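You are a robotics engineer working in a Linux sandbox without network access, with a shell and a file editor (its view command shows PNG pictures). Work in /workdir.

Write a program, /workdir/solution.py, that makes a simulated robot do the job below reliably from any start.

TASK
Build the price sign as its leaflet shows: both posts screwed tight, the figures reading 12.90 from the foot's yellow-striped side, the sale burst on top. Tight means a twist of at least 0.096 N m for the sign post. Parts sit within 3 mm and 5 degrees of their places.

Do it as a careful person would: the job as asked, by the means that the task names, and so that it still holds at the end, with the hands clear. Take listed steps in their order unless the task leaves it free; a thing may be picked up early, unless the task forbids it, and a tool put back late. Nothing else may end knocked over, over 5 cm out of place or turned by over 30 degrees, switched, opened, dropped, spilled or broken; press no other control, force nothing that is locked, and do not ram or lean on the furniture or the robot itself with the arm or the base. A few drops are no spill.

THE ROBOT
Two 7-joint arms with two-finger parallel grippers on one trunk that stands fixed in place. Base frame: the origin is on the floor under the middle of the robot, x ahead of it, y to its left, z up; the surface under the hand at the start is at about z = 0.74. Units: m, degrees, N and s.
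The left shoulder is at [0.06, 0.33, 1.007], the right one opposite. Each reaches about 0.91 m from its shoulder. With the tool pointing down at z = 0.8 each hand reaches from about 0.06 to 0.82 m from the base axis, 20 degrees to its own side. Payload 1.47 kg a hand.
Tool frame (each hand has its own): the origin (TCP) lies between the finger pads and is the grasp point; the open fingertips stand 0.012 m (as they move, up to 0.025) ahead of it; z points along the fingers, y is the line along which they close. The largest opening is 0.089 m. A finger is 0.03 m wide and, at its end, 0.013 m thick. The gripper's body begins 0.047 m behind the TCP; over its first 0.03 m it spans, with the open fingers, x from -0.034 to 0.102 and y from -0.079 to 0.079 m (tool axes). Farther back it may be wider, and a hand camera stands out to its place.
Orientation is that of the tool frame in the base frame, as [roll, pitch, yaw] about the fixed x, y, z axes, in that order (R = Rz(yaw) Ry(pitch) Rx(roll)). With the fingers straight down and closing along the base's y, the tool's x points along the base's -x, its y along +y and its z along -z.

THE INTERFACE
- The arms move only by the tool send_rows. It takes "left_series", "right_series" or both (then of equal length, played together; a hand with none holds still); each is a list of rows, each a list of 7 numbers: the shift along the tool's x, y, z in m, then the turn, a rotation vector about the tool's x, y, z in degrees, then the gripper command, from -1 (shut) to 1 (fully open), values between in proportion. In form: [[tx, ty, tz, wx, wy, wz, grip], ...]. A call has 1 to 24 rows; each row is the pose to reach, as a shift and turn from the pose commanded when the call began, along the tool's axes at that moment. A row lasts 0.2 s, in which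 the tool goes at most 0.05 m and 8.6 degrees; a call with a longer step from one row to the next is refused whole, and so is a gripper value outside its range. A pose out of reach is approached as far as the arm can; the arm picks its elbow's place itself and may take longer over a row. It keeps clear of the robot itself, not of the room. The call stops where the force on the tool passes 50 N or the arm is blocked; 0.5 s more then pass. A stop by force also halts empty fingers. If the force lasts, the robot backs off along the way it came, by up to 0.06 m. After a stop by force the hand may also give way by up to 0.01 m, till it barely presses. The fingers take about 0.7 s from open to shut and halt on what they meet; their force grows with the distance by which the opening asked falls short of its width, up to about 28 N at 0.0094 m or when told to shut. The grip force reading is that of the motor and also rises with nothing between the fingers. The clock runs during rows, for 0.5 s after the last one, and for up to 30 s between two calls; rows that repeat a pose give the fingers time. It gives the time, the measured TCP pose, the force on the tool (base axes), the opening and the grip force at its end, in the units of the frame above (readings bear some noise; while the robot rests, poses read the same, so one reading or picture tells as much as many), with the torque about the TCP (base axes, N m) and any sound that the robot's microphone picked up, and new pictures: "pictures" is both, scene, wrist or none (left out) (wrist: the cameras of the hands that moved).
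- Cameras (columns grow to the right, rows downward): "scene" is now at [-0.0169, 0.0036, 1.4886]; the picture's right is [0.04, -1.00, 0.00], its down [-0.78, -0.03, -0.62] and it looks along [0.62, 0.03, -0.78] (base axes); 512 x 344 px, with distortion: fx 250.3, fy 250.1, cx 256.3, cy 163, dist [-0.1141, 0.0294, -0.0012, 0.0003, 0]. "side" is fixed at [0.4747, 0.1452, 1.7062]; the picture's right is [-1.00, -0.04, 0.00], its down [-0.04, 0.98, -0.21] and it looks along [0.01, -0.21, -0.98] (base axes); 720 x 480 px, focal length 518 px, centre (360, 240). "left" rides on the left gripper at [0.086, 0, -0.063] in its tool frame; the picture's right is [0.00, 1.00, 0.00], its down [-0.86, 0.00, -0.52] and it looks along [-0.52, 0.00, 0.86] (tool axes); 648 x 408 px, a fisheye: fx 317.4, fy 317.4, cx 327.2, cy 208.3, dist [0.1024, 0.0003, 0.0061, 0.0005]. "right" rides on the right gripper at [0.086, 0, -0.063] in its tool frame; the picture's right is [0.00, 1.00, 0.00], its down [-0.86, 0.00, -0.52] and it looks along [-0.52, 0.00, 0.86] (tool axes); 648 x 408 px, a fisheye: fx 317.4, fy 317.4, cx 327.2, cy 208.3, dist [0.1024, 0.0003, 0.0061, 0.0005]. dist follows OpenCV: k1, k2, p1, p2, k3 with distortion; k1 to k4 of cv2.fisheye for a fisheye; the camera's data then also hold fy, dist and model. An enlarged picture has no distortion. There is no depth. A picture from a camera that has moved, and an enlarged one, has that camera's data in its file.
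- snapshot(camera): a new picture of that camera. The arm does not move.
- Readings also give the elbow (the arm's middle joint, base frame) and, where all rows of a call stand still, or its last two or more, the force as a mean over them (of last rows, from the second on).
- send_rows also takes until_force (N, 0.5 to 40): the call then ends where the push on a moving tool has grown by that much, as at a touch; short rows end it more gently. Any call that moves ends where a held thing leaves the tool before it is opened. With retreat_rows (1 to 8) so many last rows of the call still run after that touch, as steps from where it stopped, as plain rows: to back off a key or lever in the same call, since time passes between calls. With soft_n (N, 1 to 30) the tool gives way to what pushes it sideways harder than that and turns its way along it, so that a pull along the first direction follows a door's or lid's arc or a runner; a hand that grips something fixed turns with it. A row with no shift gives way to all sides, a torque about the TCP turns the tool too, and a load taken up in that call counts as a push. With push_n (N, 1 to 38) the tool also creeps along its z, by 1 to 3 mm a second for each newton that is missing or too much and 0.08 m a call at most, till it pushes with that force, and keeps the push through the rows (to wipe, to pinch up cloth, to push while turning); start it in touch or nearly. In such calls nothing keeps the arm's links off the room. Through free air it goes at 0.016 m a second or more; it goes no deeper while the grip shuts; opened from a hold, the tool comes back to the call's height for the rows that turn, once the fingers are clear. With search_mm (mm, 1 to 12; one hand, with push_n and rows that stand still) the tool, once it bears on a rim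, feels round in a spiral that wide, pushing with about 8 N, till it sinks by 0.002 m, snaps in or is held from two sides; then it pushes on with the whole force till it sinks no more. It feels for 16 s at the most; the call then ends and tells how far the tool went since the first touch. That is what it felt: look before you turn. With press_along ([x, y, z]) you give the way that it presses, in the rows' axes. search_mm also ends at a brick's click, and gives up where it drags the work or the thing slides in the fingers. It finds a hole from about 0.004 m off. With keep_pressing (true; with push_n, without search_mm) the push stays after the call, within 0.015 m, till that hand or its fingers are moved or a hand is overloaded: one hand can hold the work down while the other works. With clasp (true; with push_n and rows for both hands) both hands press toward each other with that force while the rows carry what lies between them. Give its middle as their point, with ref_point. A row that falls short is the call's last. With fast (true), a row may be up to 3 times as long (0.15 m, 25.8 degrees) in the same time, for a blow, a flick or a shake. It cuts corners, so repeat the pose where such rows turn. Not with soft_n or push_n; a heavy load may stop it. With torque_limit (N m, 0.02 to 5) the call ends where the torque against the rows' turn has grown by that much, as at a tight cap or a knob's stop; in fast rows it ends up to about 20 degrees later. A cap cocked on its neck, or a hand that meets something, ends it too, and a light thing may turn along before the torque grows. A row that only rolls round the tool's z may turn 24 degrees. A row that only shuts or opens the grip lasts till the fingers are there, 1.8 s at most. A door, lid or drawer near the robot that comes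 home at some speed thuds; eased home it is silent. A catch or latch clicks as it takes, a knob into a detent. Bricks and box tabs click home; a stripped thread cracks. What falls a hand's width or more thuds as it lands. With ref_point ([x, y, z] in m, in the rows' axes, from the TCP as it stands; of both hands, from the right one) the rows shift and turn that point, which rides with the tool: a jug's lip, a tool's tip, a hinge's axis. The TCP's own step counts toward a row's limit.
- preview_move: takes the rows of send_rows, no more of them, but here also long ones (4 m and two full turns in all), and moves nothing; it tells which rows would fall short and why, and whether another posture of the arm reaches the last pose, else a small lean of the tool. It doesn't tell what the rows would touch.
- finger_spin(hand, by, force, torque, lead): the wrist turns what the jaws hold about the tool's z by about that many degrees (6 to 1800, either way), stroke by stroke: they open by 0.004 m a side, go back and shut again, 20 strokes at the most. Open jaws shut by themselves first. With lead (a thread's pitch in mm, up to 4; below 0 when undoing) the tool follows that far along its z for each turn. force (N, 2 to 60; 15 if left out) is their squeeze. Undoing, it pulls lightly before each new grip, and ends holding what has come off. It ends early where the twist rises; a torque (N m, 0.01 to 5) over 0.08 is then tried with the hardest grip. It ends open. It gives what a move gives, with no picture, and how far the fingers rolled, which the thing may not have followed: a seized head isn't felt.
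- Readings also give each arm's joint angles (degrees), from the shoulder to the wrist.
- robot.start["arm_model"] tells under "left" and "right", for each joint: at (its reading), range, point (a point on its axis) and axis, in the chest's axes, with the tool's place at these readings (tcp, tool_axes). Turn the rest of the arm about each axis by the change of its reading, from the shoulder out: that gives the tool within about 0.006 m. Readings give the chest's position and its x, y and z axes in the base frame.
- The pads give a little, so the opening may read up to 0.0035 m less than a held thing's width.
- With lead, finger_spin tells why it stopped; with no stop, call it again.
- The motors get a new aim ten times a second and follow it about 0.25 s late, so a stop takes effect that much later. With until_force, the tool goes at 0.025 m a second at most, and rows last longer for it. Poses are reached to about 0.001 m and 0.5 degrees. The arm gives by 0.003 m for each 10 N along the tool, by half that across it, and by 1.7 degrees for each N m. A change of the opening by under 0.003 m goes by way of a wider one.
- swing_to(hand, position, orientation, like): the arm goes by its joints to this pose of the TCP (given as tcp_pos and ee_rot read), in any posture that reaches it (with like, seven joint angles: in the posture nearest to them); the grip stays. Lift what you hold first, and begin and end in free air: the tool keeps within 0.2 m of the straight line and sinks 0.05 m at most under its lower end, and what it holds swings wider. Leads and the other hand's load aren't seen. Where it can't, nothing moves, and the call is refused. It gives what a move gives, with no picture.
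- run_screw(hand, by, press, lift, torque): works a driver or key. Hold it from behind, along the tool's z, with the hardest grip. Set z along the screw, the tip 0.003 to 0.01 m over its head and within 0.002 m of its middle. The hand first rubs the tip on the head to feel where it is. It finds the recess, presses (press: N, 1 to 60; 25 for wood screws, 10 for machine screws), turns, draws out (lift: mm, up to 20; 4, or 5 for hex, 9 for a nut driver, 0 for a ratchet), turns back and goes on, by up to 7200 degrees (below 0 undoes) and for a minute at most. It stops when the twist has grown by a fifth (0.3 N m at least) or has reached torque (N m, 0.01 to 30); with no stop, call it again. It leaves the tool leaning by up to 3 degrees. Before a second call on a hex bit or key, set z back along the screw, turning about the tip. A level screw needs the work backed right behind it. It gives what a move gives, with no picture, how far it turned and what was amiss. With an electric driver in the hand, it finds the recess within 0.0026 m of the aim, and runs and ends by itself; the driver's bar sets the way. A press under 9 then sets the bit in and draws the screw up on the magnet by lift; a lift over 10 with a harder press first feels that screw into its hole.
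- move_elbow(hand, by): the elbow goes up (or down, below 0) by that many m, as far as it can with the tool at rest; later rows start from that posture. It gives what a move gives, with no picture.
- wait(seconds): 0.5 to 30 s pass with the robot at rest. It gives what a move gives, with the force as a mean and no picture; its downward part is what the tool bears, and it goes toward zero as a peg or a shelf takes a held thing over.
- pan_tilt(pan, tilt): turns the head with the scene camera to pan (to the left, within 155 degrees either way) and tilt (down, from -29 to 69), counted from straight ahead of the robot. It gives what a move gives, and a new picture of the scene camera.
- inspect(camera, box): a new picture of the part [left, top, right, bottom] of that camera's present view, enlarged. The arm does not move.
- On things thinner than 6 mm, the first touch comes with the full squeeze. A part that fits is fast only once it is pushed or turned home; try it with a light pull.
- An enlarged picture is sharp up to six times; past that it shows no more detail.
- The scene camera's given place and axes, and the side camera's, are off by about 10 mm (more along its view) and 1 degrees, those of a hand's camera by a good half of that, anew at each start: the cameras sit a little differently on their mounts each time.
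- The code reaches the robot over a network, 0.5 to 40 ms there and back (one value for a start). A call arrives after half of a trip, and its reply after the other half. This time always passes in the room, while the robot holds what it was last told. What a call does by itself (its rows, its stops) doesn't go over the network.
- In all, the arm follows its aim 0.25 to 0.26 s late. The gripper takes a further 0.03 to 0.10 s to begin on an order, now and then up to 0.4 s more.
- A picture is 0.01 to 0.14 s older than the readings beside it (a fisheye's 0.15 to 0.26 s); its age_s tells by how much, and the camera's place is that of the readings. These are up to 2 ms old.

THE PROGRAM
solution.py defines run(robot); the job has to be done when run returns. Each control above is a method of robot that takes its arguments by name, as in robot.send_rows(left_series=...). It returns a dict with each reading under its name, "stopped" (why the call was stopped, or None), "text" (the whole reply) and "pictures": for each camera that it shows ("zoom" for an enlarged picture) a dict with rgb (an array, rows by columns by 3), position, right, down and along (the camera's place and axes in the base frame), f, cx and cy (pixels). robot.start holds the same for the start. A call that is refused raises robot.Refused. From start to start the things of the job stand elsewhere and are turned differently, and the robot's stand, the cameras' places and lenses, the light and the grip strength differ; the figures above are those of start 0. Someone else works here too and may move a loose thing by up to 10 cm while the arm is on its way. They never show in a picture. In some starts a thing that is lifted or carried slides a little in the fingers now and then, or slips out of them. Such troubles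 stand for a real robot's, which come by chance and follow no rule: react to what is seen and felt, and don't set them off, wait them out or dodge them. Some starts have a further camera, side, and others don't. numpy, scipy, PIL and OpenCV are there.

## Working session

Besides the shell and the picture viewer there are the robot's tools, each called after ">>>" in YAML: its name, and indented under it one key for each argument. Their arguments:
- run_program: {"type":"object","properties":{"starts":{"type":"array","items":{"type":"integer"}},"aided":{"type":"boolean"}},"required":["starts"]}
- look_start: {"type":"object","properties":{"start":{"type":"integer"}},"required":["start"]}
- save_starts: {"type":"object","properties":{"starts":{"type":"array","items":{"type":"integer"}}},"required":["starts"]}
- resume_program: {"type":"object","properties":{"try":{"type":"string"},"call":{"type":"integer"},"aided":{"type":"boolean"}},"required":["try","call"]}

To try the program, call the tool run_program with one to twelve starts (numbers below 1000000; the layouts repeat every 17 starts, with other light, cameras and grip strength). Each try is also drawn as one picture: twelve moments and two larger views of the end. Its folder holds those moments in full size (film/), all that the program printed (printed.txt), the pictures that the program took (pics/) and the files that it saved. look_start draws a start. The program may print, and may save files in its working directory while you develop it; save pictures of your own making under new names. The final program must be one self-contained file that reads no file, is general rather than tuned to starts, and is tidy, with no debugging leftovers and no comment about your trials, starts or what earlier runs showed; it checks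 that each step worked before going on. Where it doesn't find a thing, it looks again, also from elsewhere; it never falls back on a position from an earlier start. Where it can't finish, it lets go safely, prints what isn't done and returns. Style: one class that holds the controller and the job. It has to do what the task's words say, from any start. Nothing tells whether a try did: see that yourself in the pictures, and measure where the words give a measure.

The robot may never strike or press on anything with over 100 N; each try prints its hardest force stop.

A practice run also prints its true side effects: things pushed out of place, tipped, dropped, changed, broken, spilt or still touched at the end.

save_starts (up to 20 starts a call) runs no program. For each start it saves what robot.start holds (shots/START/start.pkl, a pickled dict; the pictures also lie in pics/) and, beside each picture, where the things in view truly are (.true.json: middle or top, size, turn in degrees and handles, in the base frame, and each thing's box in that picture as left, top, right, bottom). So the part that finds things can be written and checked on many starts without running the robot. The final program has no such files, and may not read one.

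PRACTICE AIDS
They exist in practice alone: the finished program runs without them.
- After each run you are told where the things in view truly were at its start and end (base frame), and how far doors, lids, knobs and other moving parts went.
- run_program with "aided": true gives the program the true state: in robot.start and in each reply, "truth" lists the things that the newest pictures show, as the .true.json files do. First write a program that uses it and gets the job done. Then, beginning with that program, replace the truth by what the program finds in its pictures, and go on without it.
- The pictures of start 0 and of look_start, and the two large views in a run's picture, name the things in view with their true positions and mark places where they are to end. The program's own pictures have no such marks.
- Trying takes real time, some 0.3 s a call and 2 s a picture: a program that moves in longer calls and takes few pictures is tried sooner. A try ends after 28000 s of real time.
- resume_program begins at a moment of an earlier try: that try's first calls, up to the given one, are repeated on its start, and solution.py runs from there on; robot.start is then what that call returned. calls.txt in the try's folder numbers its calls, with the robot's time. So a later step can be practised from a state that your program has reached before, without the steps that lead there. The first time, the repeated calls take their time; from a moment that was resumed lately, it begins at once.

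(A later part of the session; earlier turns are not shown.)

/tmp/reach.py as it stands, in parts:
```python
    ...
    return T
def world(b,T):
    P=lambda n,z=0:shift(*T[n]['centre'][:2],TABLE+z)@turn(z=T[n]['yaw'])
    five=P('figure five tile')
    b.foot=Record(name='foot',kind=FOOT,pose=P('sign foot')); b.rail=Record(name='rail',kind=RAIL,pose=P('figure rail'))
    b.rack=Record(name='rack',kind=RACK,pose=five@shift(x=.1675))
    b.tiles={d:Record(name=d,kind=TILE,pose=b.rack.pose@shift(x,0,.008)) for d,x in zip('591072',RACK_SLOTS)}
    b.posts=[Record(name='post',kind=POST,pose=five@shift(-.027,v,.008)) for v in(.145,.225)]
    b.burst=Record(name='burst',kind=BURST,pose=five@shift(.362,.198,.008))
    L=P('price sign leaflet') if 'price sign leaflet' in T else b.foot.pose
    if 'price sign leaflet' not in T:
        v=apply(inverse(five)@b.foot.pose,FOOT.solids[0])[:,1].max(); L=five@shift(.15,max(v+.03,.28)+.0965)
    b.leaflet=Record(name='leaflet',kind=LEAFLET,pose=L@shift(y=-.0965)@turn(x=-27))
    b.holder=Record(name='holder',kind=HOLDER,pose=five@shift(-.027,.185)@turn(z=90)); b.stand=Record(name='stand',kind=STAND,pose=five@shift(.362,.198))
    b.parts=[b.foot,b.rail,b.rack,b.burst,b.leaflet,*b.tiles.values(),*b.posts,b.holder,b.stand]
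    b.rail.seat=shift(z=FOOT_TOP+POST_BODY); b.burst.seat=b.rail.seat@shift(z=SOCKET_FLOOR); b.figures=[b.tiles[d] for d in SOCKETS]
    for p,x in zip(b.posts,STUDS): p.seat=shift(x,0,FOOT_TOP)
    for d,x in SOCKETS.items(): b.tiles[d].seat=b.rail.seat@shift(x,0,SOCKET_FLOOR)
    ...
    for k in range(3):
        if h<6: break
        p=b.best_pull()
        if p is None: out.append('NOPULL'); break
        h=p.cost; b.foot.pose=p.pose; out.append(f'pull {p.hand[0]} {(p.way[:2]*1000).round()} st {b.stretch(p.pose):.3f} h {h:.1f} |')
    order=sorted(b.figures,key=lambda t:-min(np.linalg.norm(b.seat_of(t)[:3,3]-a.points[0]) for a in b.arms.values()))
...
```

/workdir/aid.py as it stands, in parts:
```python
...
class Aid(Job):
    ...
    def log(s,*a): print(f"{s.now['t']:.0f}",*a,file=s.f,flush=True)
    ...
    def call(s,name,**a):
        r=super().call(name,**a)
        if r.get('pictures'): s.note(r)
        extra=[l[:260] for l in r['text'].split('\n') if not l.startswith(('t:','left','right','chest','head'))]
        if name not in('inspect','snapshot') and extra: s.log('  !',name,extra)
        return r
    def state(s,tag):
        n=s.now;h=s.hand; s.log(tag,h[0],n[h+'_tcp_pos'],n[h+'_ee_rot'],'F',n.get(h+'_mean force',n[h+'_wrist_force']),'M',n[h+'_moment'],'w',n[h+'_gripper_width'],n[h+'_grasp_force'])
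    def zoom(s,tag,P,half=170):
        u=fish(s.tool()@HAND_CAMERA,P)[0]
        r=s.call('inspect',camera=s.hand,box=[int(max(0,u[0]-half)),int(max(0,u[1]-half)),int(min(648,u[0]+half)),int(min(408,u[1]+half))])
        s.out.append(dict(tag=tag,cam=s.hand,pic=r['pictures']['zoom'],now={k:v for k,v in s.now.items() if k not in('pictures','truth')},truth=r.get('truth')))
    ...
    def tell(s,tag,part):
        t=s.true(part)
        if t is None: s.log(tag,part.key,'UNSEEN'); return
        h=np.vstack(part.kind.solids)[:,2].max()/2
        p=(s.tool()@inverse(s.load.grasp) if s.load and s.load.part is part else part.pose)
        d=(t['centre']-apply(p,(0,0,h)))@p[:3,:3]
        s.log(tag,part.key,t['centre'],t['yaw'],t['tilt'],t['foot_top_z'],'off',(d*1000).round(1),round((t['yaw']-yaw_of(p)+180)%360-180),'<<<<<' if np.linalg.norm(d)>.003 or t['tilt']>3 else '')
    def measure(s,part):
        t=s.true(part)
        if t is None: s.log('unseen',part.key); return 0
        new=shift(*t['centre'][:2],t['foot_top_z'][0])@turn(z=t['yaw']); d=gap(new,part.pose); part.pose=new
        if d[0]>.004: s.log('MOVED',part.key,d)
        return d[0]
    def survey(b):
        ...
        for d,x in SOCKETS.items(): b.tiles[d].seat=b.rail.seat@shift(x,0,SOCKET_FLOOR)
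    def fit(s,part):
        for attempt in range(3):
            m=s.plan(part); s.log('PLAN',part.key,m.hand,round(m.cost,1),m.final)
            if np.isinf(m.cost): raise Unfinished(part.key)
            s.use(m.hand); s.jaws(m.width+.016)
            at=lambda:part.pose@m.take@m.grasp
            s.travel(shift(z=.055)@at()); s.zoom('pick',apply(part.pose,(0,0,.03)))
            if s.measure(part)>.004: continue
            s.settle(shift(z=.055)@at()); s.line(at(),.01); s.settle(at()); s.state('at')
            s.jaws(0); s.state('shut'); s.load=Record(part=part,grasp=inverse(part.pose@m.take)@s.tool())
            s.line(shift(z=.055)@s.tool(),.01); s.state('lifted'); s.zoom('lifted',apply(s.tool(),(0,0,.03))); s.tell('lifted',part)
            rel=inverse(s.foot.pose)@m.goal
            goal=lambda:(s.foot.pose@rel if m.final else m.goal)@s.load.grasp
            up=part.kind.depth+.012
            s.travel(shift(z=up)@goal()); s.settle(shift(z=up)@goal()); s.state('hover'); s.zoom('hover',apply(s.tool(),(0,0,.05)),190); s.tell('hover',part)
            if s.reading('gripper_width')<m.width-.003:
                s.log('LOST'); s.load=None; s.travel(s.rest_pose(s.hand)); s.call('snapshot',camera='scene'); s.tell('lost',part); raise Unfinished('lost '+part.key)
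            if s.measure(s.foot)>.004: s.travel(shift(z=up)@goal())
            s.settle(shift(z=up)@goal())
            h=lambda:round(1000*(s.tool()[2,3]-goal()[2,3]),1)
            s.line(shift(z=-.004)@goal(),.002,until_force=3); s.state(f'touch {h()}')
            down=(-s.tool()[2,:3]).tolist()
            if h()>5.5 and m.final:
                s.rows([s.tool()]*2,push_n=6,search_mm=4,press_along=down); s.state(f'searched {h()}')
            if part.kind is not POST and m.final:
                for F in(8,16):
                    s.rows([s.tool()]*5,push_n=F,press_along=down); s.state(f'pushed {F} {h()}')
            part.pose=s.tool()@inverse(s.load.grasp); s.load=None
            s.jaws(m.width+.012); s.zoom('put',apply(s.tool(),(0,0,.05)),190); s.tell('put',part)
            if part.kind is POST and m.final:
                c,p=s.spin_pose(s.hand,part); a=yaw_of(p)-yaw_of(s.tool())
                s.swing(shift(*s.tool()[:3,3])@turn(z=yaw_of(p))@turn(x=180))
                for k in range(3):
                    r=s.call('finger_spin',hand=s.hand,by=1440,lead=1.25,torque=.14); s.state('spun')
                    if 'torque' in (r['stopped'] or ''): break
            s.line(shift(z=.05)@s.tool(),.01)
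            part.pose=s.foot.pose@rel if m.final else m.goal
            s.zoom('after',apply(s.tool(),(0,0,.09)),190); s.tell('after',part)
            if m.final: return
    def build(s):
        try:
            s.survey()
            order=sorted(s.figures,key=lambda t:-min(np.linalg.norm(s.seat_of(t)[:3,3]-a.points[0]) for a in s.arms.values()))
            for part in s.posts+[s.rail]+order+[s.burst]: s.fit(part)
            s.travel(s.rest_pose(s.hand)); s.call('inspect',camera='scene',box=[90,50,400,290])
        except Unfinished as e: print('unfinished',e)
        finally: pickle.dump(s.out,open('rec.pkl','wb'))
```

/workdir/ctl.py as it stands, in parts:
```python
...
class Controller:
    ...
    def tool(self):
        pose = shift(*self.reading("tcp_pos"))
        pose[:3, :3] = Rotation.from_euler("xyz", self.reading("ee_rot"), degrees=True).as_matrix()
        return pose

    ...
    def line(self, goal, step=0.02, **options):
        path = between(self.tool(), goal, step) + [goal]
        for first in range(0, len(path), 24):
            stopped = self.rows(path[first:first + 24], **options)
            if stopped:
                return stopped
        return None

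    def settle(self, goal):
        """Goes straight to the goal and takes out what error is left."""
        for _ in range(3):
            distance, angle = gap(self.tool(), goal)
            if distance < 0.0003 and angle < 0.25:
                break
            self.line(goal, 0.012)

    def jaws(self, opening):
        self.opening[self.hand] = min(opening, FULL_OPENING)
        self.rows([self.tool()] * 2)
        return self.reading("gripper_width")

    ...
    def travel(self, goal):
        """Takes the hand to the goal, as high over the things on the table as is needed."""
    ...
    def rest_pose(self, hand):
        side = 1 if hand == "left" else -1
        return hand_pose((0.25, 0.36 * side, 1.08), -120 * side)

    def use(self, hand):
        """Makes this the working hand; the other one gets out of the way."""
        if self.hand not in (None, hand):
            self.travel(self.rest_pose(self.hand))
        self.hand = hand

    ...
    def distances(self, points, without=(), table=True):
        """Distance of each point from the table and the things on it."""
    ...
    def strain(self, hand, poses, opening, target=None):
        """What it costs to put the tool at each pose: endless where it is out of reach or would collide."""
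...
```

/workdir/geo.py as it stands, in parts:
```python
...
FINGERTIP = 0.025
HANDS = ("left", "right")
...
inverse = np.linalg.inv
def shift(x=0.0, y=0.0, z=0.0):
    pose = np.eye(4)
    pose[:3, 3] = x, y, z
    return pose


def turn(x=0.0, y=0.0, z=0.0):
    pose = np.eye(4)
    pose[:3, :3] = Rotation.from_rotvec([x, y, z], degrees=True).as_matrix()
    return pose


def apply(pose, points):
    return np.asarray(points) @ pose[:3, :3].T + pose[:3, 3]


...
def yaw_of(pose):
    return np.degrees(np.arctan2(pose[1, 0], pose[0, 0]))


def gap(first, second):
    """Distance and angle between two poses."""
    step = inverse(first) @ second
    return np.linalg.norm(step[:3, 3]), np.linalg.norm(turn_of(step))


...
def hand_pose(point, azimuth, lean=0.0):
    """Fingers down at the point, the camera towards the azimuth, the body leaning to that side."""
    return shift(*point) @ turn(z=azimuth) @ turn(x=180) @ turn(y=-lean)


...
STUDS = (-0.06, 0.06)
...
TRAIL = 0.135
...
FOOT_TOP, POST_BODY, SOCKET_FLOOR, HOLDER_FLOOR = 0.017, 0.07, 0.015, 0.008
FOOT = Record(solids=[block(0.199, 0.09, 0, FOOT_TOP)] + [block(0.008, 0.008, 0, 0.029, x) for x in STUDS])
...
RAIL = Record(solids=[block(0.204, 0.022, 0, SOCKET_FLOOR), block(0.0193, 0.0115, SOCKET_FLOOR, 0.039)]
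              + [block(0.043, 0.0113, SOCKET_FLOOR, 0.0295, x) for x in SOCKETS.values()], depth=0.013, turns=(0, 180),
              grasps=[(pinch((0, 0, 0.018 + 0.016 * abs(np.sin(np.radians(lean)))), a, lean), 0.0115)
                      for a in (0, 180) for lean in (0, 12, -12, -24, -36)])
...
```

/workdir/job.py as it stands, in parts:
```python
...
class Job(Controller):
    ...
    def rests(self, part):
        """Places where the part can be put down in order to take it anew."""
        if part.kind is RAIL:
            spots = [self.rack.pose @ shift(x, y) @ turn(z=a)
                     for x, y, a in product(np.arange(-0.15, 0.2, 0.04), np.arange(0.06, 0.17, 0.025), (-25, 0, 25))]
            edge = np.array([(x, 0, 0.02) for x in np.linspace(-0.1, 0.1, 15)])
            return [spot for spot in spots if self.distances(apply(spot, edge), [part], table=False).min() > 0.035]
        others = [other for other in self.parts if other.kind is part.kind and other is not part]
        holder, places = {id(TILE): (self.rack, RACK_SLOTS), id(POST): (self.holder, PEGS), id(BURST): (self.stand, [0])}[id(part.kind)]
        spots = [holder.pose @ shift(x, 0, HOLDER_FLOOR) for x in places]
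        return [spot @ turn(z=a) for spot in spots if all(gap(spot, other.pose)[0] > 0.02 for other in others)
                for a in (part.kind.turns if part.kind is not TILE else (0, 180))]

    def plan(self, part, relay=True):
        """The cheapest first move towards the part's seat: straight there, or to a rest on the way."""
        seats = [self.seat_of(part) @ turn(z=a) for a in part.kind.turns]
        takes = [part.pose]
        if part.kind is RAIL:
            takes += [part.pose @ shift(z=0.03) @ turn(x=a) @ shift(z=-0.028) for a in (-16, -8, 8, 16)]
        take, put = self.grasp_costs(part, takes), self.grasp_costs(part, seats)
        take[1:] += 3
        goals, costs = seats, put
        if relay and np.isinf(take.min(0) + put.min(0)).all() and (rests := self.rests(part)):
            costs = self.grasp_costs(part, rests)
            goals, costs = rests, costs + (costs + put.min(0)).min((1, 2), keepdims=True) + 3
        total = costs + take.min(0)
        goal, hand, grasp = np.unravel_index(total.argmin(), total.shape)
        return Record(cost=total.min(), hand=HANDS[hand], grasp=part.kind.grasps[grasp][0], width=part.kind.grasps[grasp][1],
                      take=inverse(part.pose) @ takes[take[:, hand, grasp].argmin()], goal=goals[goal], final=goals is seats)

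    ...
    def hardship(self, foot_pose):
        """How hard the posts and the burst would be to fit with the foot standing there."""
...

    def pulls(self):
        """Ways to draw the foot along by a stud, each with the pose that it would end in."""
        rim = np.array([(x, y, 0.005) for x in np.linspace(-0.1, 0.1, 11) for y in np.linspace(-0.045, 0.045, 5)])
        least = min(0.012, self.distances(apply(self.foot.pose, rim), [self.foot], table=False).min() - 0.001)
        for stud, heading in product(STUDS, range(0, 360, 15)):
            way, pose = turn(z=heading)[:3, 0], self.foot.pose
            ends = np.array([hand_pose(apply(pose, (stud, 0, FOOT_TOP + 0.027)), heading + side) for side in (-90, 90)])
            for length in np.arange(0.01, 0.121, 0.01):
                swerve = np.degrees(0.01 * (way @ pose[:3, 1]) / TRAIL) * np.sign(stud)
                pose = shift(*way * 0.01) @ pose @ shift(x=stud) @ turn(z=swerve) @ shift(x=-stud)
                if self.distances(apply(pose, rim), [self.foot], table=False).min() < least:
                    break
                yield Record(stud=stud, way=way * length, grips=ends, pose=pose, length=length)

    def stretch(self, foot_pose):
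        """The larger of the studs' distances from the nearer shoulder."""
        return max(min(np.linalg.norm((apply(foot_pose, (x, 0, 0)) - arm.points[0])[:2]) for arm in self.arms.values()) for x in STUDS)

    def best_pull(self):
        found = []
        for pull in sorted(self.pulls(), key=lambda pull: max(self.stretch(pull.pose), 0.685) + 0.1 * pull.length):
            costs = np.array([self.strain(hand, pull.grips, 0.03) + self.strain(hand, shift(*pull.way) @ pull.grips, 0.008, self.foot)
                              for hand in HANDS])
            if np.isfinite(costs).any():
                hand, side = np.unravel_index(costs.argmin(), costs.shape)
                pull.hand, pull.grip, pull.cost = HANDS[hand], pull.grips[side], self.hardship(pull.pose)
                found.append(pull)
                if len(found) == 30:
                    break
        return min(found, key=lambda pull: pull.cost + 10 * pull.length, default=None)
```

```bash
cd /workdir; cat runs/011_start2/log.txt | cut -c1-330
```

```text
6 PLAN post left 0.0 True
6 travel (0, 0) 0.328
10 travel (0, 0.04) 0.052
23 at l [0.4012, 0.2104, 0.8151] [179.8, 0.2, 15.2] F [0.2, 0.1, -1.2] M [-0.01, -0.01, 0.05] w 0.0352 0.1
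24 shut l [0.4012, 0.2103, 0.8152] [179.8, 0.1, 14.7] F [-0.04, 0.03, -0.15] M [0.02, -0.02, 0.03] w 0.0199 27.6
26 lifted l [0.4, 0.2109, 0.872] [-179.9, -0.2, 14.7] F [-0.4, -0.8, -0.3] M [0.0, 0.0, 0.05] w 0.0199 27.5
26 lifted post [0.4, 0.211, 0.846] -45.0 0 [0.805, 0.888] off [-0.1  0.2 -0.3] 0 
26 travel (0, 0.04) 0.037
36 hover l [0.5678, 0.1853, 0.8477] [179.4, 0.2, -128.0] F [-0.6, 0.0, -1.5] M [0.03, -0.03, 0.0] w 0.0199 27.6
36 hover post [0.568, 0.185, 0.822] 172.0 1 [0.78, 0.863] off [-0.4  0.8  0. ] 0 
42   ! send_rows ["stopped in row 13 (left hand): the force on the tool changed by as much as was asked; the commanded pose now lies on the row's line, as far along as the tool got"]
42 touch 3.8 l [0.5675, 0.1871, 0.828] [179.8, -0.1, -128.2] F [-0.1, 1.2, -0.6] M [0.01, 0.02, 0.0] w 0.0199 27.8
43 put post [0.568, 0.187, 0.802] 172.0 0 [0.761, 0.844] off [-0.6  0.3 -0.3] 0 
114   ! finger_spin ['fingers rolled: 1022.0', 'strokes: 8', 'stopped: the twist at the wrist rose to the torque asked for']
114 spun l [0.5671, 0.1866, 0.8252] [-179.9, 0.2, -120.8] F [-0.35, -0.31, -0.11] M [0.0, 0.0, 0.02] w 0.0296 0.1
116 after post [0.567, 0.187, 0.799] 179.0 0 [0.757, 0.84] off [0.7 0.  0.5] 7 
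116 PLAN post left -0.0 True
117 travel (0.04, 0.04) 0.048
132 at l [0.4568, 0.2666, 0.8153] [179.9, -0.4, 14.5] F [-0.5, 0.2, 0.0] M [0.03, 0.0, 0.01] w 0.036 0.1
133 shut l [0.4569, 0.2675, 0.8153] [179.8, -0.4, 14.6] F [0.3, -0.17, 0.1] M [-0.01, -0.03, -0.03] w 0.02 27.5
135 lifted l [0.4572, 0.2662, 0.8695] [179.9, -0.4, 14.5] F [-0.2, 0.0, -0.5] M [-0.02, 0.02, 0.01] w 0.02 28.0
135 lifted post [0.458, 0.266, 0.844] -45.0 1 [0.802, 0.885] off [-0.4 -0.   0.3] 0 
135 travel (0.04, 0.09) 0.037
146 hover l [0.6629, 0.1129, 0.8482] [-179.8, -0.5, -128.1] F [0.8, -0.7, 0.1] M [-0.01, 0.03, -0.03] w 0.02 28.2
146 hover post [0.663, 0.113, 0.822] 172.0 0 [0.781, 0.864] off [-1.1 -0.7 -0.4] 0 
151   ! send_rows ["stopped in row 10 (left hand): the force on the tool changed by as much as was asked; the commanded pose now lies on the row's line, as far along as the tool got"]
151 touch 12.0 l [0.6643, 0.1129, 0.8363] [-179.8, -0.5, -128.6] F [0.1, -0.6, 0.1] M [0.03, 0.0, 0.02] w 0.02 27.9
162   ! send_rows ['the left tool went since the first touch: [-0.0007, -0.0008, -0.0003]', 'stopped in row 2 (left hand): it sank and bears again, or is held from two sides; the commanded pose is now the measured one']
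162 searched 3.6 l [0.6616, 0.1123, 0.8279] [179.9, -0.3, -128.0] F [-0.61, -0.67, 4.51] M [-0.01, 0.0, -0.02] w 0.02 27.9
163 put post [0.662, 0.112, 0.802] 171.0 0 [0.761, 0.844] off [-1.5 -0.2 -0.1] -1 
234   ! finger_spin ['fingers rolled: 1072.0', 'strokes: 8', 'stopped: the twist at the wrist rose to the torque asked for']
234 spun l [0.6617, 0.1121, 0.8241] [179.8, 0.1, -84.7] F [0.23, 0.1, -0.09] M [0.0, -0.01, 0.01] w 0.0298 0.1
236 after post [0.662, 0.112, 0.799] 178.0 0 [0.757, 0.84] off [0.1 1.1 0.5] 6 
236 PLAN rail left 0.1 True
237 travel (0.04, 0) 0.036
249 at l [0.4712, 0.0377, 0.7832] [-179.7, -0.2, -49.0] F [-0.4, -1.1, 0.0] M [-0.02, 0.03, -0.01] w 0.0281 0.0
250 shut l [0.4711, 0.0378, 0.7831] [-179.7, -0.2, -49.0] F [0.17, 0.03, -0.1] M [-0.02, -0.02, -0.01] w 0.0118 27.8
252 lifted l [0.4712, 0.0362, 0.8379] [-179.7, -0.3, -49.0] F [-0.1, 0.2, -0.4] M [0.0, 0.01, 0.03] w 0.0118 27.9
252 lifted rail [0.471, 0.037, 0.814] -49.0 0 [0.795, 0.834] off [-0.6  0.3 -0.3] 0 
252 travel (0, 0.04) 0.035
259 hover l [0.6159, 0.1491, 0.8954] [-179.6, -0.2, -38.3] F [-1.1, -1.2, -1.3] M [-0.01, 0.02, -0.03] w 0.0118 27.8
259 hover rail [0.615, 0.15, 0.872] -38.0 0 [0.852, 0.891] off [-1.   0.1  0.2] 0 
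264   ! send_rows ["stopped in row 9 (left hand): the force on the tool changed by as much as was asked; the commanded pose now lies on the row's line, as far along as the tool got"]
264 touch 11.7 l [0.6146, 0.1503, 0.8818] [-179.5, -0.2, -38.1] F [0.4, -0.6, 0.4] M [-0.07, -0.02, -0.03] w 0.0118 28.1
267   ! send_rows ['the left tool went since the first touch: [0.0005, -0.0006, -0.0114]', 'stopped in row 2 (left hand): it sank and bears again, or is held from two sides; the commanded pose is now the measured one']
267 searched 0.1 l [0.6151, 0.1497, 0.8702] [-179.9, -0.2, -38.2] F [-0.75, -1.09, 2.26] M [-0.02, -0.02, 0.0] w 0.0118 27.8
269 pushed 8 0.1 l [0.6152, 0.1497, 0.8702] [-179.9, -0.2, -38.2] F [-3.5, 0.51, 6.6] M [-0.01, 0.15, -0.02] w 0.0118 27.4
270 pushed 16 0.1 l [0.6154, 0.1496, 0.8702] [-180.0, -0.2, -38.2] F [-7.15, 1.61, 14.14] M [0.08, 0.31, -0.04] w 0.0118 28.4
272 put rail [0.615, 0.15, 0.847] -38.0 0 [0.827, 0.866] off [-0.3  0.1  0.4] 0 
274 after rail [0.615, 0.15, 0.847] -38.0 0 [0.827, 0.866] off [ 0.  -0.   0.5] 0 
274 PLAN zero left 0.0 True
275 travel (0.04, 0) 0.027
284 at l [0.4608, -0.0531, 0.7999] [-180.0, -0.3, -44.7] F [-0.1, -0.1, -0.4] M [-0.01, 0.02, 0.02] w 0.0207 0.0
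285 shut l [0.4595, -0.0534, 0.7998] [179.8, -0.3, -45.2] F [-0.69, -0.69, -0.02] M [-0.08, 0.05, 0.01] w 0.0048 26.7
287 lifted l [0.4604, -0.0536, 0.8537] [-179.9, 0.0, -45.0] F [-0.4, -0.3, -0.6] M [-0.04, 0.02, 0.0] w 0.0048 26.4
287 lifted zero [0.461, -0.054, 0.83] -45.0 0 [0.802, 0.858] off [0.1 0.1 0.1] 0 
287 travel (0, 0.04) 0.025
294 hover l [0.6762, 0.1021, 0.9209] [179.6, 0.0, -38.2] F [0.2, 0.1, -0.1] M [-0.02, 0.02, -0.01] w 0.0048 25.9
294 hover zero [0.676, 0.102, 0.897] -38.0 0 [0.869, 0.925] off [-0.7 -0.  -0.1] 0 
301   ! send_rows ["stopped in row 15 (left hand): the force on the tool changed by as much as was asked; the commanded pose now lies on the row's line, as far along as the tool got"]
301 touch 0.0 l [0.6761, 0.1016, 0.8938] [179.9, -0.3, -38.2] F [-0.2, 0.5, 1.3] M [0.02, 0.04, 0.01] w 0.0048 26.4
302 pushed 8 -0.2 l [0.6764, 0.1015, 0.8936] [179.9, -0.3, -38.2] F [-2.47, 1.0, 6.94] M [0.13, 0.2, 0.01] w 0.0048 26.6
304 pushed 16 -0.6 l [0.6768, 0.1014, 0.8932] [179.9, -0.2, -38.1] F [-6.29, 2.04, 14.2] M [0.21, 0.42, 0.02] w 0.0048 26.8
306 put zero [0.677, 0.101, 0.87] -38.0 0 [0.842, 0.898] off [-0.3 -0.2  0.6] 0 
308 after zero [0.677, 0.101, 0.87] -38.0 0 [0.842, 0.898] off [ 0.3 -0.4  0. ] 0 
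308 PLAN nine left 0.0 True
309 travel (0.04, 0) 0.027
319 at l [0.3652, 0.04, 0.7988] [180.0, -0.2, -44.9] F [0.7, 0.0, -1.0] M [-0.02, -0.02, 0.0] w 0.0201 0.0
320 shut l [0.3652, 0.0399, 0.7988] [180.0, -0.2, -44.9] F [-0.14, 0.1, -0.17] M [-0.01, 0.0, -0.02] w 0.0049 26.7
322 lifted l [0.3646, 0.0401, 0.8545] [180.0, 0.4, -44.9] F [-0.8, -0.8, -0.3] M [0.0, -0.02, 0.01] w 0.0049 26.4
322 lifted nine [0.364, 0.041, 0.832] -45.0 1 [0.803, 0.86] off [-0.6  0.3  0.3] 0 
322 travel (0.04, 0.09) 0.032
331 hover l [0.6419, 0.1283, 0.9197] [-179.7, -0.2, -37.6] F [0.3, 0.7, -0.5] M [0.01, 0.01, 0.01] w 0.0049 26.5
331 hover nine [0.642, 0.129, 0.897] -38.0 0 [0.869, 0.925] off [-0.1  0.6  0.1] 0 
338   ! send_rows ["stopped in row 14 (left hand): the force on the tool changed by as much as was asked; the commanded pose now lies on the row's line, as far along as the tool got"]
338 touch 4.7 l [0.6429, 0.1282, 0.8975] [-180.0, 0.0, -37.8] F [-0.5, -0.6, -0.2] M [-0.03, 0.02, -0.01] w 0.0049 26.2
339 pushed 8 0.3 l [0.6431, 0.1282, 0.8931] [179.9, 0.0, -38.0] F [-4.85, -0.38, 4.64] M [-0.09, 0.19, -0.05] w 0.0049 27.0
341 pushed 16 0.2 l [0.6433, 0.1282, 0.893] [179.9, 0.0, -38.0] F [-10.04, 1.03, 14.37] M [-0.01, 0.36, -0.08] w 0.0049 26.8
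342 put nine [0.642, 0.128, 0.87] -38.0 0 [0.842, 0.898] off [-0.6 -0.8 -0.2] 0 
344 after nine [0.642, 0.128, 0.87] -38.0 0 [0.842, 0.898] off [ 0.8 -0.7  0. ] 0 
344 PLAN two left 0.0 True
346 travel (0.04, 0) 0.027
357 at l [0.5546, -0.1488, 0.7991] [-180.0, -0.2, -44.8] F [-0.5, 1.4, -0.1] M [-0.03, -0.02, -0.04] w 0.0199 0.0
359 shut l [0.5546, -0.1488, 0.7991] [-180.0, -0.2, -44.8] F [0.11, -0.04, 0.17] M [-0.03, 0.01, 0.02] w 0.0048 26.2
361 lifted l [0.5545, -0.1483, 0.855] [-180.0, -0.2, -44.8] F [0.5, 0.1, -0.4] M [-0.01, -0.01, 0.05] w 0.0048 26.1
361 lifted two [0.555, -0.149, 0.832] -45.0 0 [0.804, 0.86] off [1.1 0.4 0.1] 0 
361 travel (0, 0.09) 0.028
368 hover l [0.5895, 0.1717, 0.9199] [179.8, -0.3, -37.9] F [0.3, -0.5, -0.6] M [-0.01, -0.01, 0.0] w 0.0048 26.2
368 hover two [0.59, 0.172, 0.897] -38.0 1 [0.869, 0.925] off [0.5 1.2 0.2] 0 
375   ! send_rows ["stopped in row 16 (left hand): the force on the tool changed by as much as was asked; the commanded pose now lies on the row's line, as far along as the tool got"]
375 touch 0.3 l [0.589, 0.1709, 0.8934] [179.9, -0.4, -37.6] F [-1.1, 0.0, 0.7] M [-0.04, 0.03, -0.01] w 0.0048 26.4
377 pushed 8 0.1 l [0.5892, 0.171, 0.8932] [179.8, -0.4, -37.7] F [-2.96, -0.57, 6.93] M [0.03, 0.2, -0.07] w 0.0048 26.4
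378 pushed 16 0.0 l [0.5894, 0.171, 0.8931] [179.8, -0.4, -37.7] F [-6.77, 0.32, 14.5] M [0.09, 0.34, -0.1] w 0.0048 26.2
380 put two [0.589, 0.17, 0.87] -38.0 0 [0.842, 0.898] off [ 0.5 -0.4 -0. ] 0 
382 after two [0.589, 0.17, 0.87] -38.0 0 [0.842, 0.898] off [ 1.2 -0.2  0. ] 0 
382 PLAN one left 0.0 True
383 travel (0.04, 0) 0.027
394 at l [0.4124, -0.0065, 0.7995] [-179.9, -0.1, -45.0] F [-0.5, -0.3, -0.2] M [0.04, -0.03, -0.02] w 0.0197 0.0
396 shut l [0.4123, -0.0065, 0.7996] [-179.9, -0.1, -45.0] F [-0.05, 0.07, 0.04] M [0.02, 0.0, 0.02] w 0.005 26.0
397 lifted l [0.4127, -0.007, 0.8545] [-179.9, -0.1, -45.0] F [-0.3, 0.4, 0.3] M [0.02, 0.02, 0.0] w 0.005 26.3
397 lifted one [0.413, -0.007, 0.831] -45.0 0 [0.803, 0.859] off [0.1 0.8 0.1] 0 
397 travel (0, 0.09) 0.032
406 hover l [0.5532, 0.1985, 0.9195] [179.9, 0.2, -38.0] F [-0.1, -0.3, -0.4] M [0.02, 0.01, -0.01] w 0.005 26.0
406 hover one [0.553, 0.198, 0.896] -38.0 0 [0.868, 0.924] off [0.1 0.1 0.1] 0 
411   ! send_rows ["stopped in row 8 (left hand): the force on the tool changed by as much as was asked; the commanded pose now lies on the row's line, as far along as the tool got"]
411 touch 15.1 l [0.5548, 0.2, 0.9087] [-179.8, -0.2, -38.0] F [-0.5, -0.3, 0.3] M [0.0, 0.0, 0.01] w 0.005 26.5
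415   ! send_rows ['the left tool went since the first touch: [-0.0011, -0.0007, -0.0149]', 'stopped in row 2 (left hand): it sank and bears again, or is held from two sides; the commanded pose is now the measured one']
415 searched 0.0 l [0.5542, 0.1991, 0.8936] [179.2, -0.1, -38.4] F [-0.96, -0.06, 3.32] M [0.03, 0.0, 0.0] w 0.005 26.3
416 pushed 8 -0.1 l [0.5546, 0.199, 0.8935] [179.2, -0.1, -38.4] F [-3.24, 0.81, 7.0] M [0.02, 0.12, -0.02] w 0.005 26.2
418 pushed 16 -0.1 l [0.5548, 0.199, 0.8935] [179.1, -0.1, -38.4] F [-6.61, 1.64, 14.94] M [0.06, 0.29, -0.03] w 0.005 25.7
420 put one [0.554, 0.198, 0.87] -38.0 0 [0.842, 0.898] off [-0.1 -0.3  0.1] 0 
422 after one [0.554, 0.198, 0.87] -38.0 0 [0.842, 0.898] off [1.1 0.3 0. ] 0 
422 PLAN burst left 0.3 True
423 travel (0.04, 0.04) 0.046
436 at l [0.7089, -0.024, 0.8706] [179.9, -15.1, -45.0] F [0.1, 0.0, -0.3] M [-0.03, 0.05, 0.01] w 0.0198 0.0
438 shut l [0.7086, -0.0244, 0.8707] [179.7, -15.1, -44.9] F [-0.35, -0.69, 0.27] M [-0.07, 0.13, 0.03] w 0.0039 25.7
439 lifted l [0.7084, -0.0231, 0.9263] [179.9, -15.1, -45.0] F [-0.5, -0.2, 0.0] M [-0.02, 0.0, -0.03] w 0.0039 25.8
439 lifted burst [0.713, -0.028, 0.868] -45.0 0 [0.803, 0.932] off [-0.4 -1.  -0.1] 0 
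439 travel (0, 0.09) 0.025
447 hover l [0.6097, 0.1537, 1.0025] [179.6, -14.9, -38.1] F [0.0, -0.4, -0.4] M [0.04, -0.01, 0.0] w 0.0039 25.4
447 hover burst [0.614, 0.149, 0.944] -38.0 0 [0.879, 1.009] off [-0.6 -1.5 -0.3] 0 
455   ! send_rows ["stopped in row 21 (left hand): the force on the tool changed by as much as was asked; the commanded pose now lies on the row's line, as far along as the tool got"]
455 touch 0.2 l [0.6086, 0.1536, 0.9649] [179.9, -15.2, -38.2] F [0.1, 0.7, 1.2] M [0.02, 0.0, 0.03] w 0.0039 26.1
456 pushed 8 0.1 l [0.6092, 0.1539, 0.9648] [179.8, -15.2, -38.2] F [-2.02, 0.83, 6.86] M [0.07, 0.26, 0.02] w 0.0039 25.7
458 pushed 16 -0.1 l [0.61, 0.1539, 0.9646] [179.8, -15.5, -38.2] F [-3.87, 1.71, 13.73] M [0.04, 0.34, -0.04] w 0.0039 25.8
459 put burst [0.615, 0.151, 0.907] -38.0 2 [0.842, 0.971] off [-1.8  0.2  0.6] 0 
461 after burst [0.615, 0.151, 0.907] -38.0 2 [0.842, 0.971] off [-0.6  0.8  0.5] 0 
461 travel (0.04, 0) 0.04
```

```bash
cd /workdir; grep -h -E "<<<|MOVED|LOST|UNSEEN|unseen|touch [-0-9]|searched|finger_spin|sound|PLAN" runs/011_start0/log.txt runs/011_start3/log.txt | grep -v "since the first" | cut -c1-150
```

```text
6 PLAN post right -0.0 True
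37 touch 3.8 r [0.5796, 0.0568, 0.8287] [-179.8, 0.2, 17.0] F [-0.8, -0.9, 0.0] M [-0.02, 0.03, 0.0] w 0.0201 28.6
114   ! finger_spin ['fingers rolled: 1059.0', 'strokes: 9', 'stopped: the twist at the wrist rose to the torque asked for']
116 PLAN post right -0.0 True
151 touch 4.0 r [0.4627, 0.0828, 0.8297] [179.8, -0.3, 17.3] F [0.3, 0.4, 0.5] M [-0.03, 0.01, 0.0] w 0.0197 28.1
221   ! finger_spin ['fingers rolled: 1072.0', 'strokes: 8', 'stopped: the twist at the wrist rose to the torque asked for']
223 PLAN rail right 0.9 True
254 touch 10.2 r [0.5207, 0.0702, 0.8868] [179.9, 0.2, 167.7] F [0.2, -0.2, -0.9] M [-0.04, 0.01, 0.01] w 0.0118 28.1
256 searched -0.3 r [0.5201, 0.0703, 0.8763] [179.9, -0.1, 167.7] F [-1.1, -2.0, 2.12] M [0.0, 0.0, -0.02] w 0.0118 28.1
263 PLAN one right 0.0 True
295 touch 0.1 r [0.5985, 0.0539, 0.8926] [180.0, -0.3, -12.3] F [-0.3, -0.4, 1.0] M [0.04, 0.06, 0.04] w 0.0048 26.7
302 PLAN two right -0.0 True
336 touch 0.4 r [0.5535, 0.0619, 0.8931] [180.0, 0.1, 167.9] F [0.4, 0.5, -0.5] M [0.0, 0.0, -0.04] w 0.005 26.2
343 PLAN nine right -0.0 True
380 touch 0.1 r [0.4873, 0.0772, 0.8931] [180.0, -0.3, 168.6] F [-1.0, -0.7, 1.1] M [-0.02, -0.01, 0.02] w 0.0044 26.3
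387 PLAN zero right -0.0 True
424 touch 0.1 r [0.4435, 0.0863, 0.8929] [-180.0, 0.0, 167.8] F [0.1, -0.1, 0.3] M [0.0, 0.0, 0.01] w 0.0047 26.5
431 PLAN burst right 0.3 True
466 touch 0.1 r [0.5134, 0.0718, 0.9658] [179.6, -14.9, -12.0] F [0.5, 0.2, 0.7] M [-0.02, -0.04, -0.01] w 0.004 25.2
6 PLAN post left -0.0 True
39 touch 3.8 l [0.5804, 0.1496, 0.8287] [-179.8, 0.2, -124.2] F [-0.8, 0.5, 0.5] M [0.0, 0.02, 0.0] w 0.0202 23.9
110   ! finger_spin ['fingers rolled: 1032.0', 'strokes: 8', 'stopped: the twist at the wrist rose to the torque asked for']
112 PLAN post left -0.0 True
144 touch 10.8 l [0.6325, 0.0405, 0.8361] [-179.7, -0.2, -154.4] F [-0.2, 0.9, -1.4] M [0.02, 0.03, 0.0] w 0.02 23.7
162 searched 3.1 l [0.6285, 0.0389, 0.8284] [179.8, -1.1, -154.4] F [-0.87, -0.24, 4.62] M [-0.05, 0.21, 0.02] w 0.0198 23.5
235   ! finger_spin ['fingers rolled: 1062.0', 'strokes: 8', 'stopped: the twist at the wrist rose to the torque asked for']
237 after post [0.628, 0.039, 0.799] 154.0 0 [0.757, 0.84] off [2.4 4.1 0.5] 8 <<<<<
237 PLAN rail left 0.2 True
272 touch 0.9 l [0.6054, 0.089, 0.8735] [179.8, -11.5, 113.8] F [-1.2, 0.5, -0.7] M [0.03, 0.05, -0.02] w 0.0115 23.8
278 PLAN zero left 0.0 True
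307 touch 0.0 l [0.6348, 0.0228, 0.8936] [-179.6, -0.2, -66.1] F [-1.6, -0.5, -0.6] M [-0.01, 0.04, 0.0] w 0.0049 22.5
314 PLAN nine left 0.0 True
346 touch -0.1 l [0.6169, 0.064, 0.8928] [179.9, -0.2, -66.0] F [-0.1, 0.5, 0.6] M [-0.02, 0.02, 0.0] w 0.0049 22.6
353 PLAN two left 0.2 True
387 touch 0.0 l [0.5872, 0.1299, 0.8952] [180.0, -12.2, -66.3] F [-0.2, -0.4, -0.4] M [0.01, -0.02, -0.01] w 0.0049 22.2
394 PLAN one left 0.0 True
420 touch -0.3 l [0.5707, 0.1658, 0.893] [-180.0, 0.2, -66.0] F [0.3, 0.4, 0.0] M [0.0, -0.01, -0.02] w 0.0049 22.3
427 PLAN burst left 1.1 True
456 touch 0.0 l [0.5963, 0.1101, 0.9664] [179.6, -30.1, -65.9] F [1.3, -0.9, 1.4] M [0.03, -0.05, 0.0] w 0.0039 21.9
460 put burst [0.602, 0.093, 0.907] -66.0 2 [0.842, 0.971] off [-0.3 -3.6  0.5] 0 <<<<<
```

View /workdir/runs/011_start3/film.png

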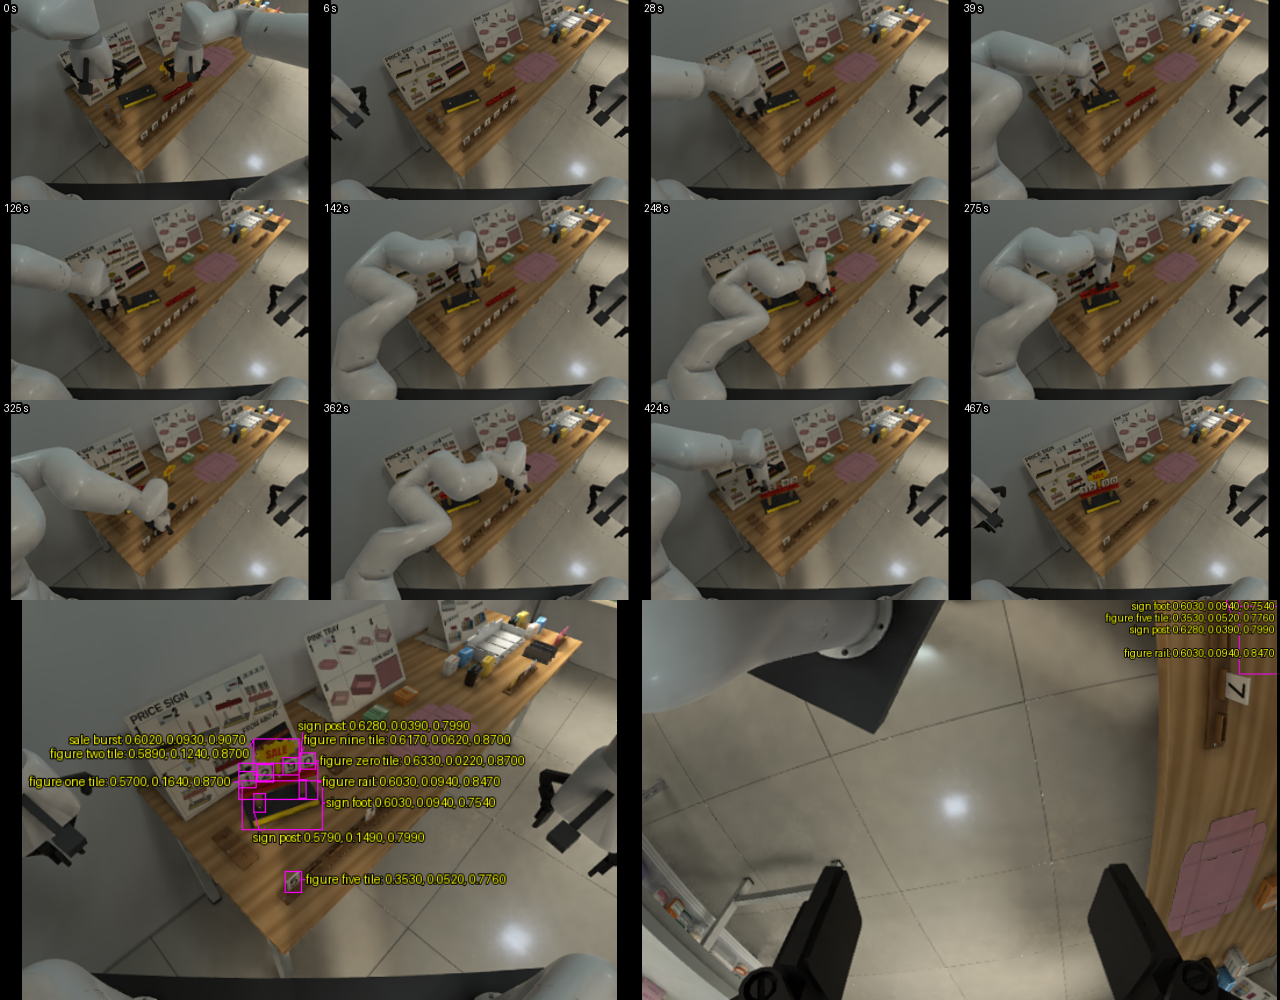

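```bash
cd /workdir; python3 - <<'E'
s=open('job.py').read()
a=s.index("        if part.kind is RAIL:\n            spots"); b=s.index("        others = ")
s=s[:a]+'''        if part.kind is RAIL:
            spots = np.array([shift(x, y, self.foot.pose[2, 3]) @ turn(z=yaw_of(self.rack.pose) + a) for x, y, a in
                              product(np.arange(0.3, 0.76, 0.03), np.arange(-0.3, 0.31, 0.03), range(0, 180, 30))])
            spine = spots[:, None, :3, 3] + np.linspace(-0.11, 0.11, 12)[:, None] * spots[:, None, :3, 0]
            return list(spots[(self.distances(spine, [part], table=False).min(1) > 0.03) & self.bare(spine).all(1)])
'''+s[b:]
s=s.replace("def plan(self, part, relay=True):","def plan(self, part, relay=True, aside=False):")
s=s.replace("if relay and np.isinf(take.min(0) + put.min(0)).all() and (rests := self.rests(part)):","if (aside or relay and np.isinf(take.min(0) + put.min(0)).all()) and (rests := self.rests(part)):")
a=s.index("    def pulls(self)"); b=s.index("    def stretch(")
s=s[:a]+'''    def pulls(self):
        """Ways to draw the foot along by a stud; it trails behind the hand like a cart."""
        rim = np.array([(x, y, 0.005) for x in np.linspace(-0.1, 0.1, 11) for y in np.linspace(-0.045, 0.045, 5)])

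        def room(pose, *without):
            return self.distances(apply(pose, rim), (self.foot, *without), table=False).min()

        least = min(0.012, room(self.foot.pose) - 0.001)
        for stud, heading in product(STUDS, range(0, 360, 15)):
            way, pose, blocked = turn(z=heading)[:3, 0], self.foot.pose, False
            grips = np.array([hand_pose((0, 0, 0), heading + side) for side in (-90, 90)])
            for length in np.arange(0.015, 0.14, 0.015):
                swerve = np.degrees(0.015 * (way @ pose[:3, 1]) / TRAIL) * np.sign(stud)
                pose = shift(*way * 0.015) @ pose @ shift(x=stud) @ turn(z=swerve) @ shift(x=-stud)
                if room(pose, self.rail) < least:
                    break
                blocked = blocked or room(pose) < least
                yield Record(stud=(stud, 0, FOOT_TOP + FINGERTIP + 0.002), way=way * length, grips=grips, pose=pose,
                             blocked=blocked, cost=10 * length + 1.5 * blocked + 200 * max(0, self.stretch(pose) - 0.68))

'''+s[b:s.index("    def best_pull")]+'''    def best_pull(self):
        found = []
        for pull in sorted(self.pulls(), key=lambda pull: pull.cost):
            grips = shift(*apply(self.foot.pose, pull.stud)) @ pull.grips
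            costs = np.array([self.strain(hand, grips, 0.03) + self.strain(hand, shift(*pull.way) @ grips, 0.008, self.foot)
                              for hand in HANDS])
            if np.isfinite(costs).any():
                hand, side = np.unravel_index(costs.argmin(), costs.shape)
                pull.hand, pull.grip = HANDS[hand], pull.grips[side]
                pull.cost += min(20, self.hardship(pull.pose))
                found.append(pull)
                if len(found) == 24:
                    break
        return min(found, key=lambda pull: pull.cost, default=None)
'''
open('job.py','w').write(s)
s=open('aid.py').read()
s=s.replace("    def fit(s,part):\n        for attempt in range(3):\n            m=s.plan(part);",'''    def bare(s,P):
        q=apply(inverse(s.rack.pose),P); return (q[...,0]>-.26)&(q[...,0]<.33)&(q[...,1]>-.05)&(q[...,1]<.3)
    def draw(s):
        for k in range(6):
            h=s.hardship(s.foot.pose); s.log('HARD',round(h,1),round(s.stretch(s.foot.pose),3))
            if h<6 and s.stretch(s.foot.pose)<.7: return
            p=s.best_pull(); s.log('PULL',p.hand,p.way.round(3),p.blocked,round(p.cost,1),p.pose[:2,3].round(3),round(yaw_of(p.pose)))
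            if p.blocked:
                s.parts.append(Record(kind=FOOT,pose=p.pose)); s.fit(s.rail,True); s.parts.pop(); continue
            s.use(p.hand); s.jaws(.03)
            at=lambda:shift(*apply(s.foot.pose,p.stud))@p.grip
            s.travel(shift(z=.04)@at()); s.zoom('pull',apply(s.tool(),(0,0,.06)),190)
            if s.measure(s.foot)>.004: continue
            s.line(at(),.01); s.settle(at()); s.jaws(0); s.state('stud')
            s.line(shift(*p.way)@s.tool(),.006); s.state('pulled'); s.jaws(.03); s.line(shift(z=.04)@s.tool())
            s.foot.pose=p.pose; s.zoom('pulled',apply(s.tool(),(0,0,.06)),190); s.tell('pulled',s.foot); s.measure(s.foot)
    def fit(s,part,aside=False):
        for attempt in range(4):
            m=s.plan(part,aside=aside);''')
s=s.replace("            if m.final: return","            if m.final or aside: return").replace("            s.survey()\n","            s.survey(); s.log('LEAFLET',s.T.get('price sign leaflet')); s.draw()\n").replace("for F in(8,16)","for F in(6,)")
s=s.replace("s.travel(s.rest_pose(s.hand)); s.call('snapshot',camera='scene');","s.zoom('lost',apply(s.tool(),(0,0,.1)),200); s.travel(s.rest_pose(s.hand)); s.call('inspect',camera='scene',box=[90,50,400,290]);")
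open('aid.py','w').write(s)
s=open('ctl.py').read()
s=s.replace("for _ in range(3):\n            distance, angle = gap(self.tool(), goal)\n            if distance < 0.0003 and angle < 0.25:","for _ in range(3):\n            distance, angle = gap(self.tool(), goal)\n            if distance < 0.0006 and angle < 0.5:")
open('ctl.py','w').write(s)
s=open('/tmp/reach.py').read()
s=s.replace("if h<6: break","if h<6 and b.stretch(b.foot.pose)<.7: break").replace("h=p.cost; b.foot.pose=p.pose;","""
        if p.blocked:
            b.parts.append(Record(kind=FOOT,pose=p.pose)); m=b.plan(b.rail,aside=True); b.parts.pop(); b.rail.pose=m.goal; out.append(f'aside {m.hand} {m.cost:.1f} {m.goal[:2,3].round(2)} {yaw_of(m.goal):.0f}')
        b.foot.pose=p.pose; h=b.hardship(p.pose);""")
s=s.replace("def world(b,T):","def world(b,T):\n    def bare(P):\n        q=apply(inverse(b.rack.pose),P); return (q[...,0]>-.26)&(q[...,0]<.33)&(q[...,1]>-.05)&(q[...,1]<.3)\n    b.bare=bare")
open('/tmp/reach.py','w').write(s)
E
python3 /tmp/reach.py 1 4 7 8 10 11 14 16
```

```text
1 st 0.726 h inf aside right 4.8 [ 0.69 -0.06] -45 pull l [-95. -95.] st 0.684 h 3.5 | post:L0/0.0 post:L0/0.0 rail:L12/0.6 0:L12/0.2 9:L0/1.1 2:R12/0.2 1:L0/0.0 burst:L50/3.5 11.9
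4 st 0.725 h inf aside left 4.4 [0.75 0.03] 15 pull l [ -68. -117.] st 0.683 h 3.1 | post:L0/0.0 post:L0/0.0 rail:R24/1.8 0:L12/0.2 9:L24/0.8 2:R12/0.2 1:L0/0.1 burst:L50/3.1 11.6
7 st 0.725 h inf pull l [-30.  52.] st 0.676 h 2.5 | post:L0/-0.0 post:L0/0.0 rail:L0/0.0 0:L12/0.2 9:L0/0.0 2:L24/0.7 1:L0/0.0 burst:L40/2.5 14.8
8 st 0.691 h 3.7 post:L0/0.0 post:L0/0.2 rail:R12/3.2* 0:L12/0.2 9:L0/0.0 2:L24/0.7 1:L0/0.0 burst:L40/3.6 2.6
10 st 0.704 h 2.4 pull l [-43. -12.] st 0.673 h 0.5 | post:R0/-0.0 post:L0/-0.0 rail:R12/0.2 0:L12/0.2 9:L0/0.0 2:R0/0.0 1:L0/0.0 burst:R15/0.5 12.8
11 st 0.718 h inf aside right 3.8 [0.51 0.09] -45 pull l [-65. -38.] st 0.671 h 2.3 | post:L0/0.0 post:L0/0.0 rail:L0/0.0 1:L12/0.2 2:R0/3.0* 9:L0/0.0 0:L0/0.0 burst:L40/2.3 13.0
14 st 0.711 h 4.1 pull l [-43. -12.] st 0.672 h 2.4 | post:R0/-0.0 post:L0/0.0 rail:R12/0.2 0:L12/0.2 9:L0/0.3 2:R0/0.1 1:L0/0.0 burst:L40/2.4 10.6
16 st 0.770 h inf aside right 4.7 [ 0.72 -0.21] 105 pull l [-117.  -68.] st 0.689 h 3.4 | post:R0/-0.0 post:L0/0.1 rail:R0/0.1 0:L12/0.2 9:R36/2.1 2:R0/0.0 1:L0/0.0 burst:R40/3.3 9.0
```

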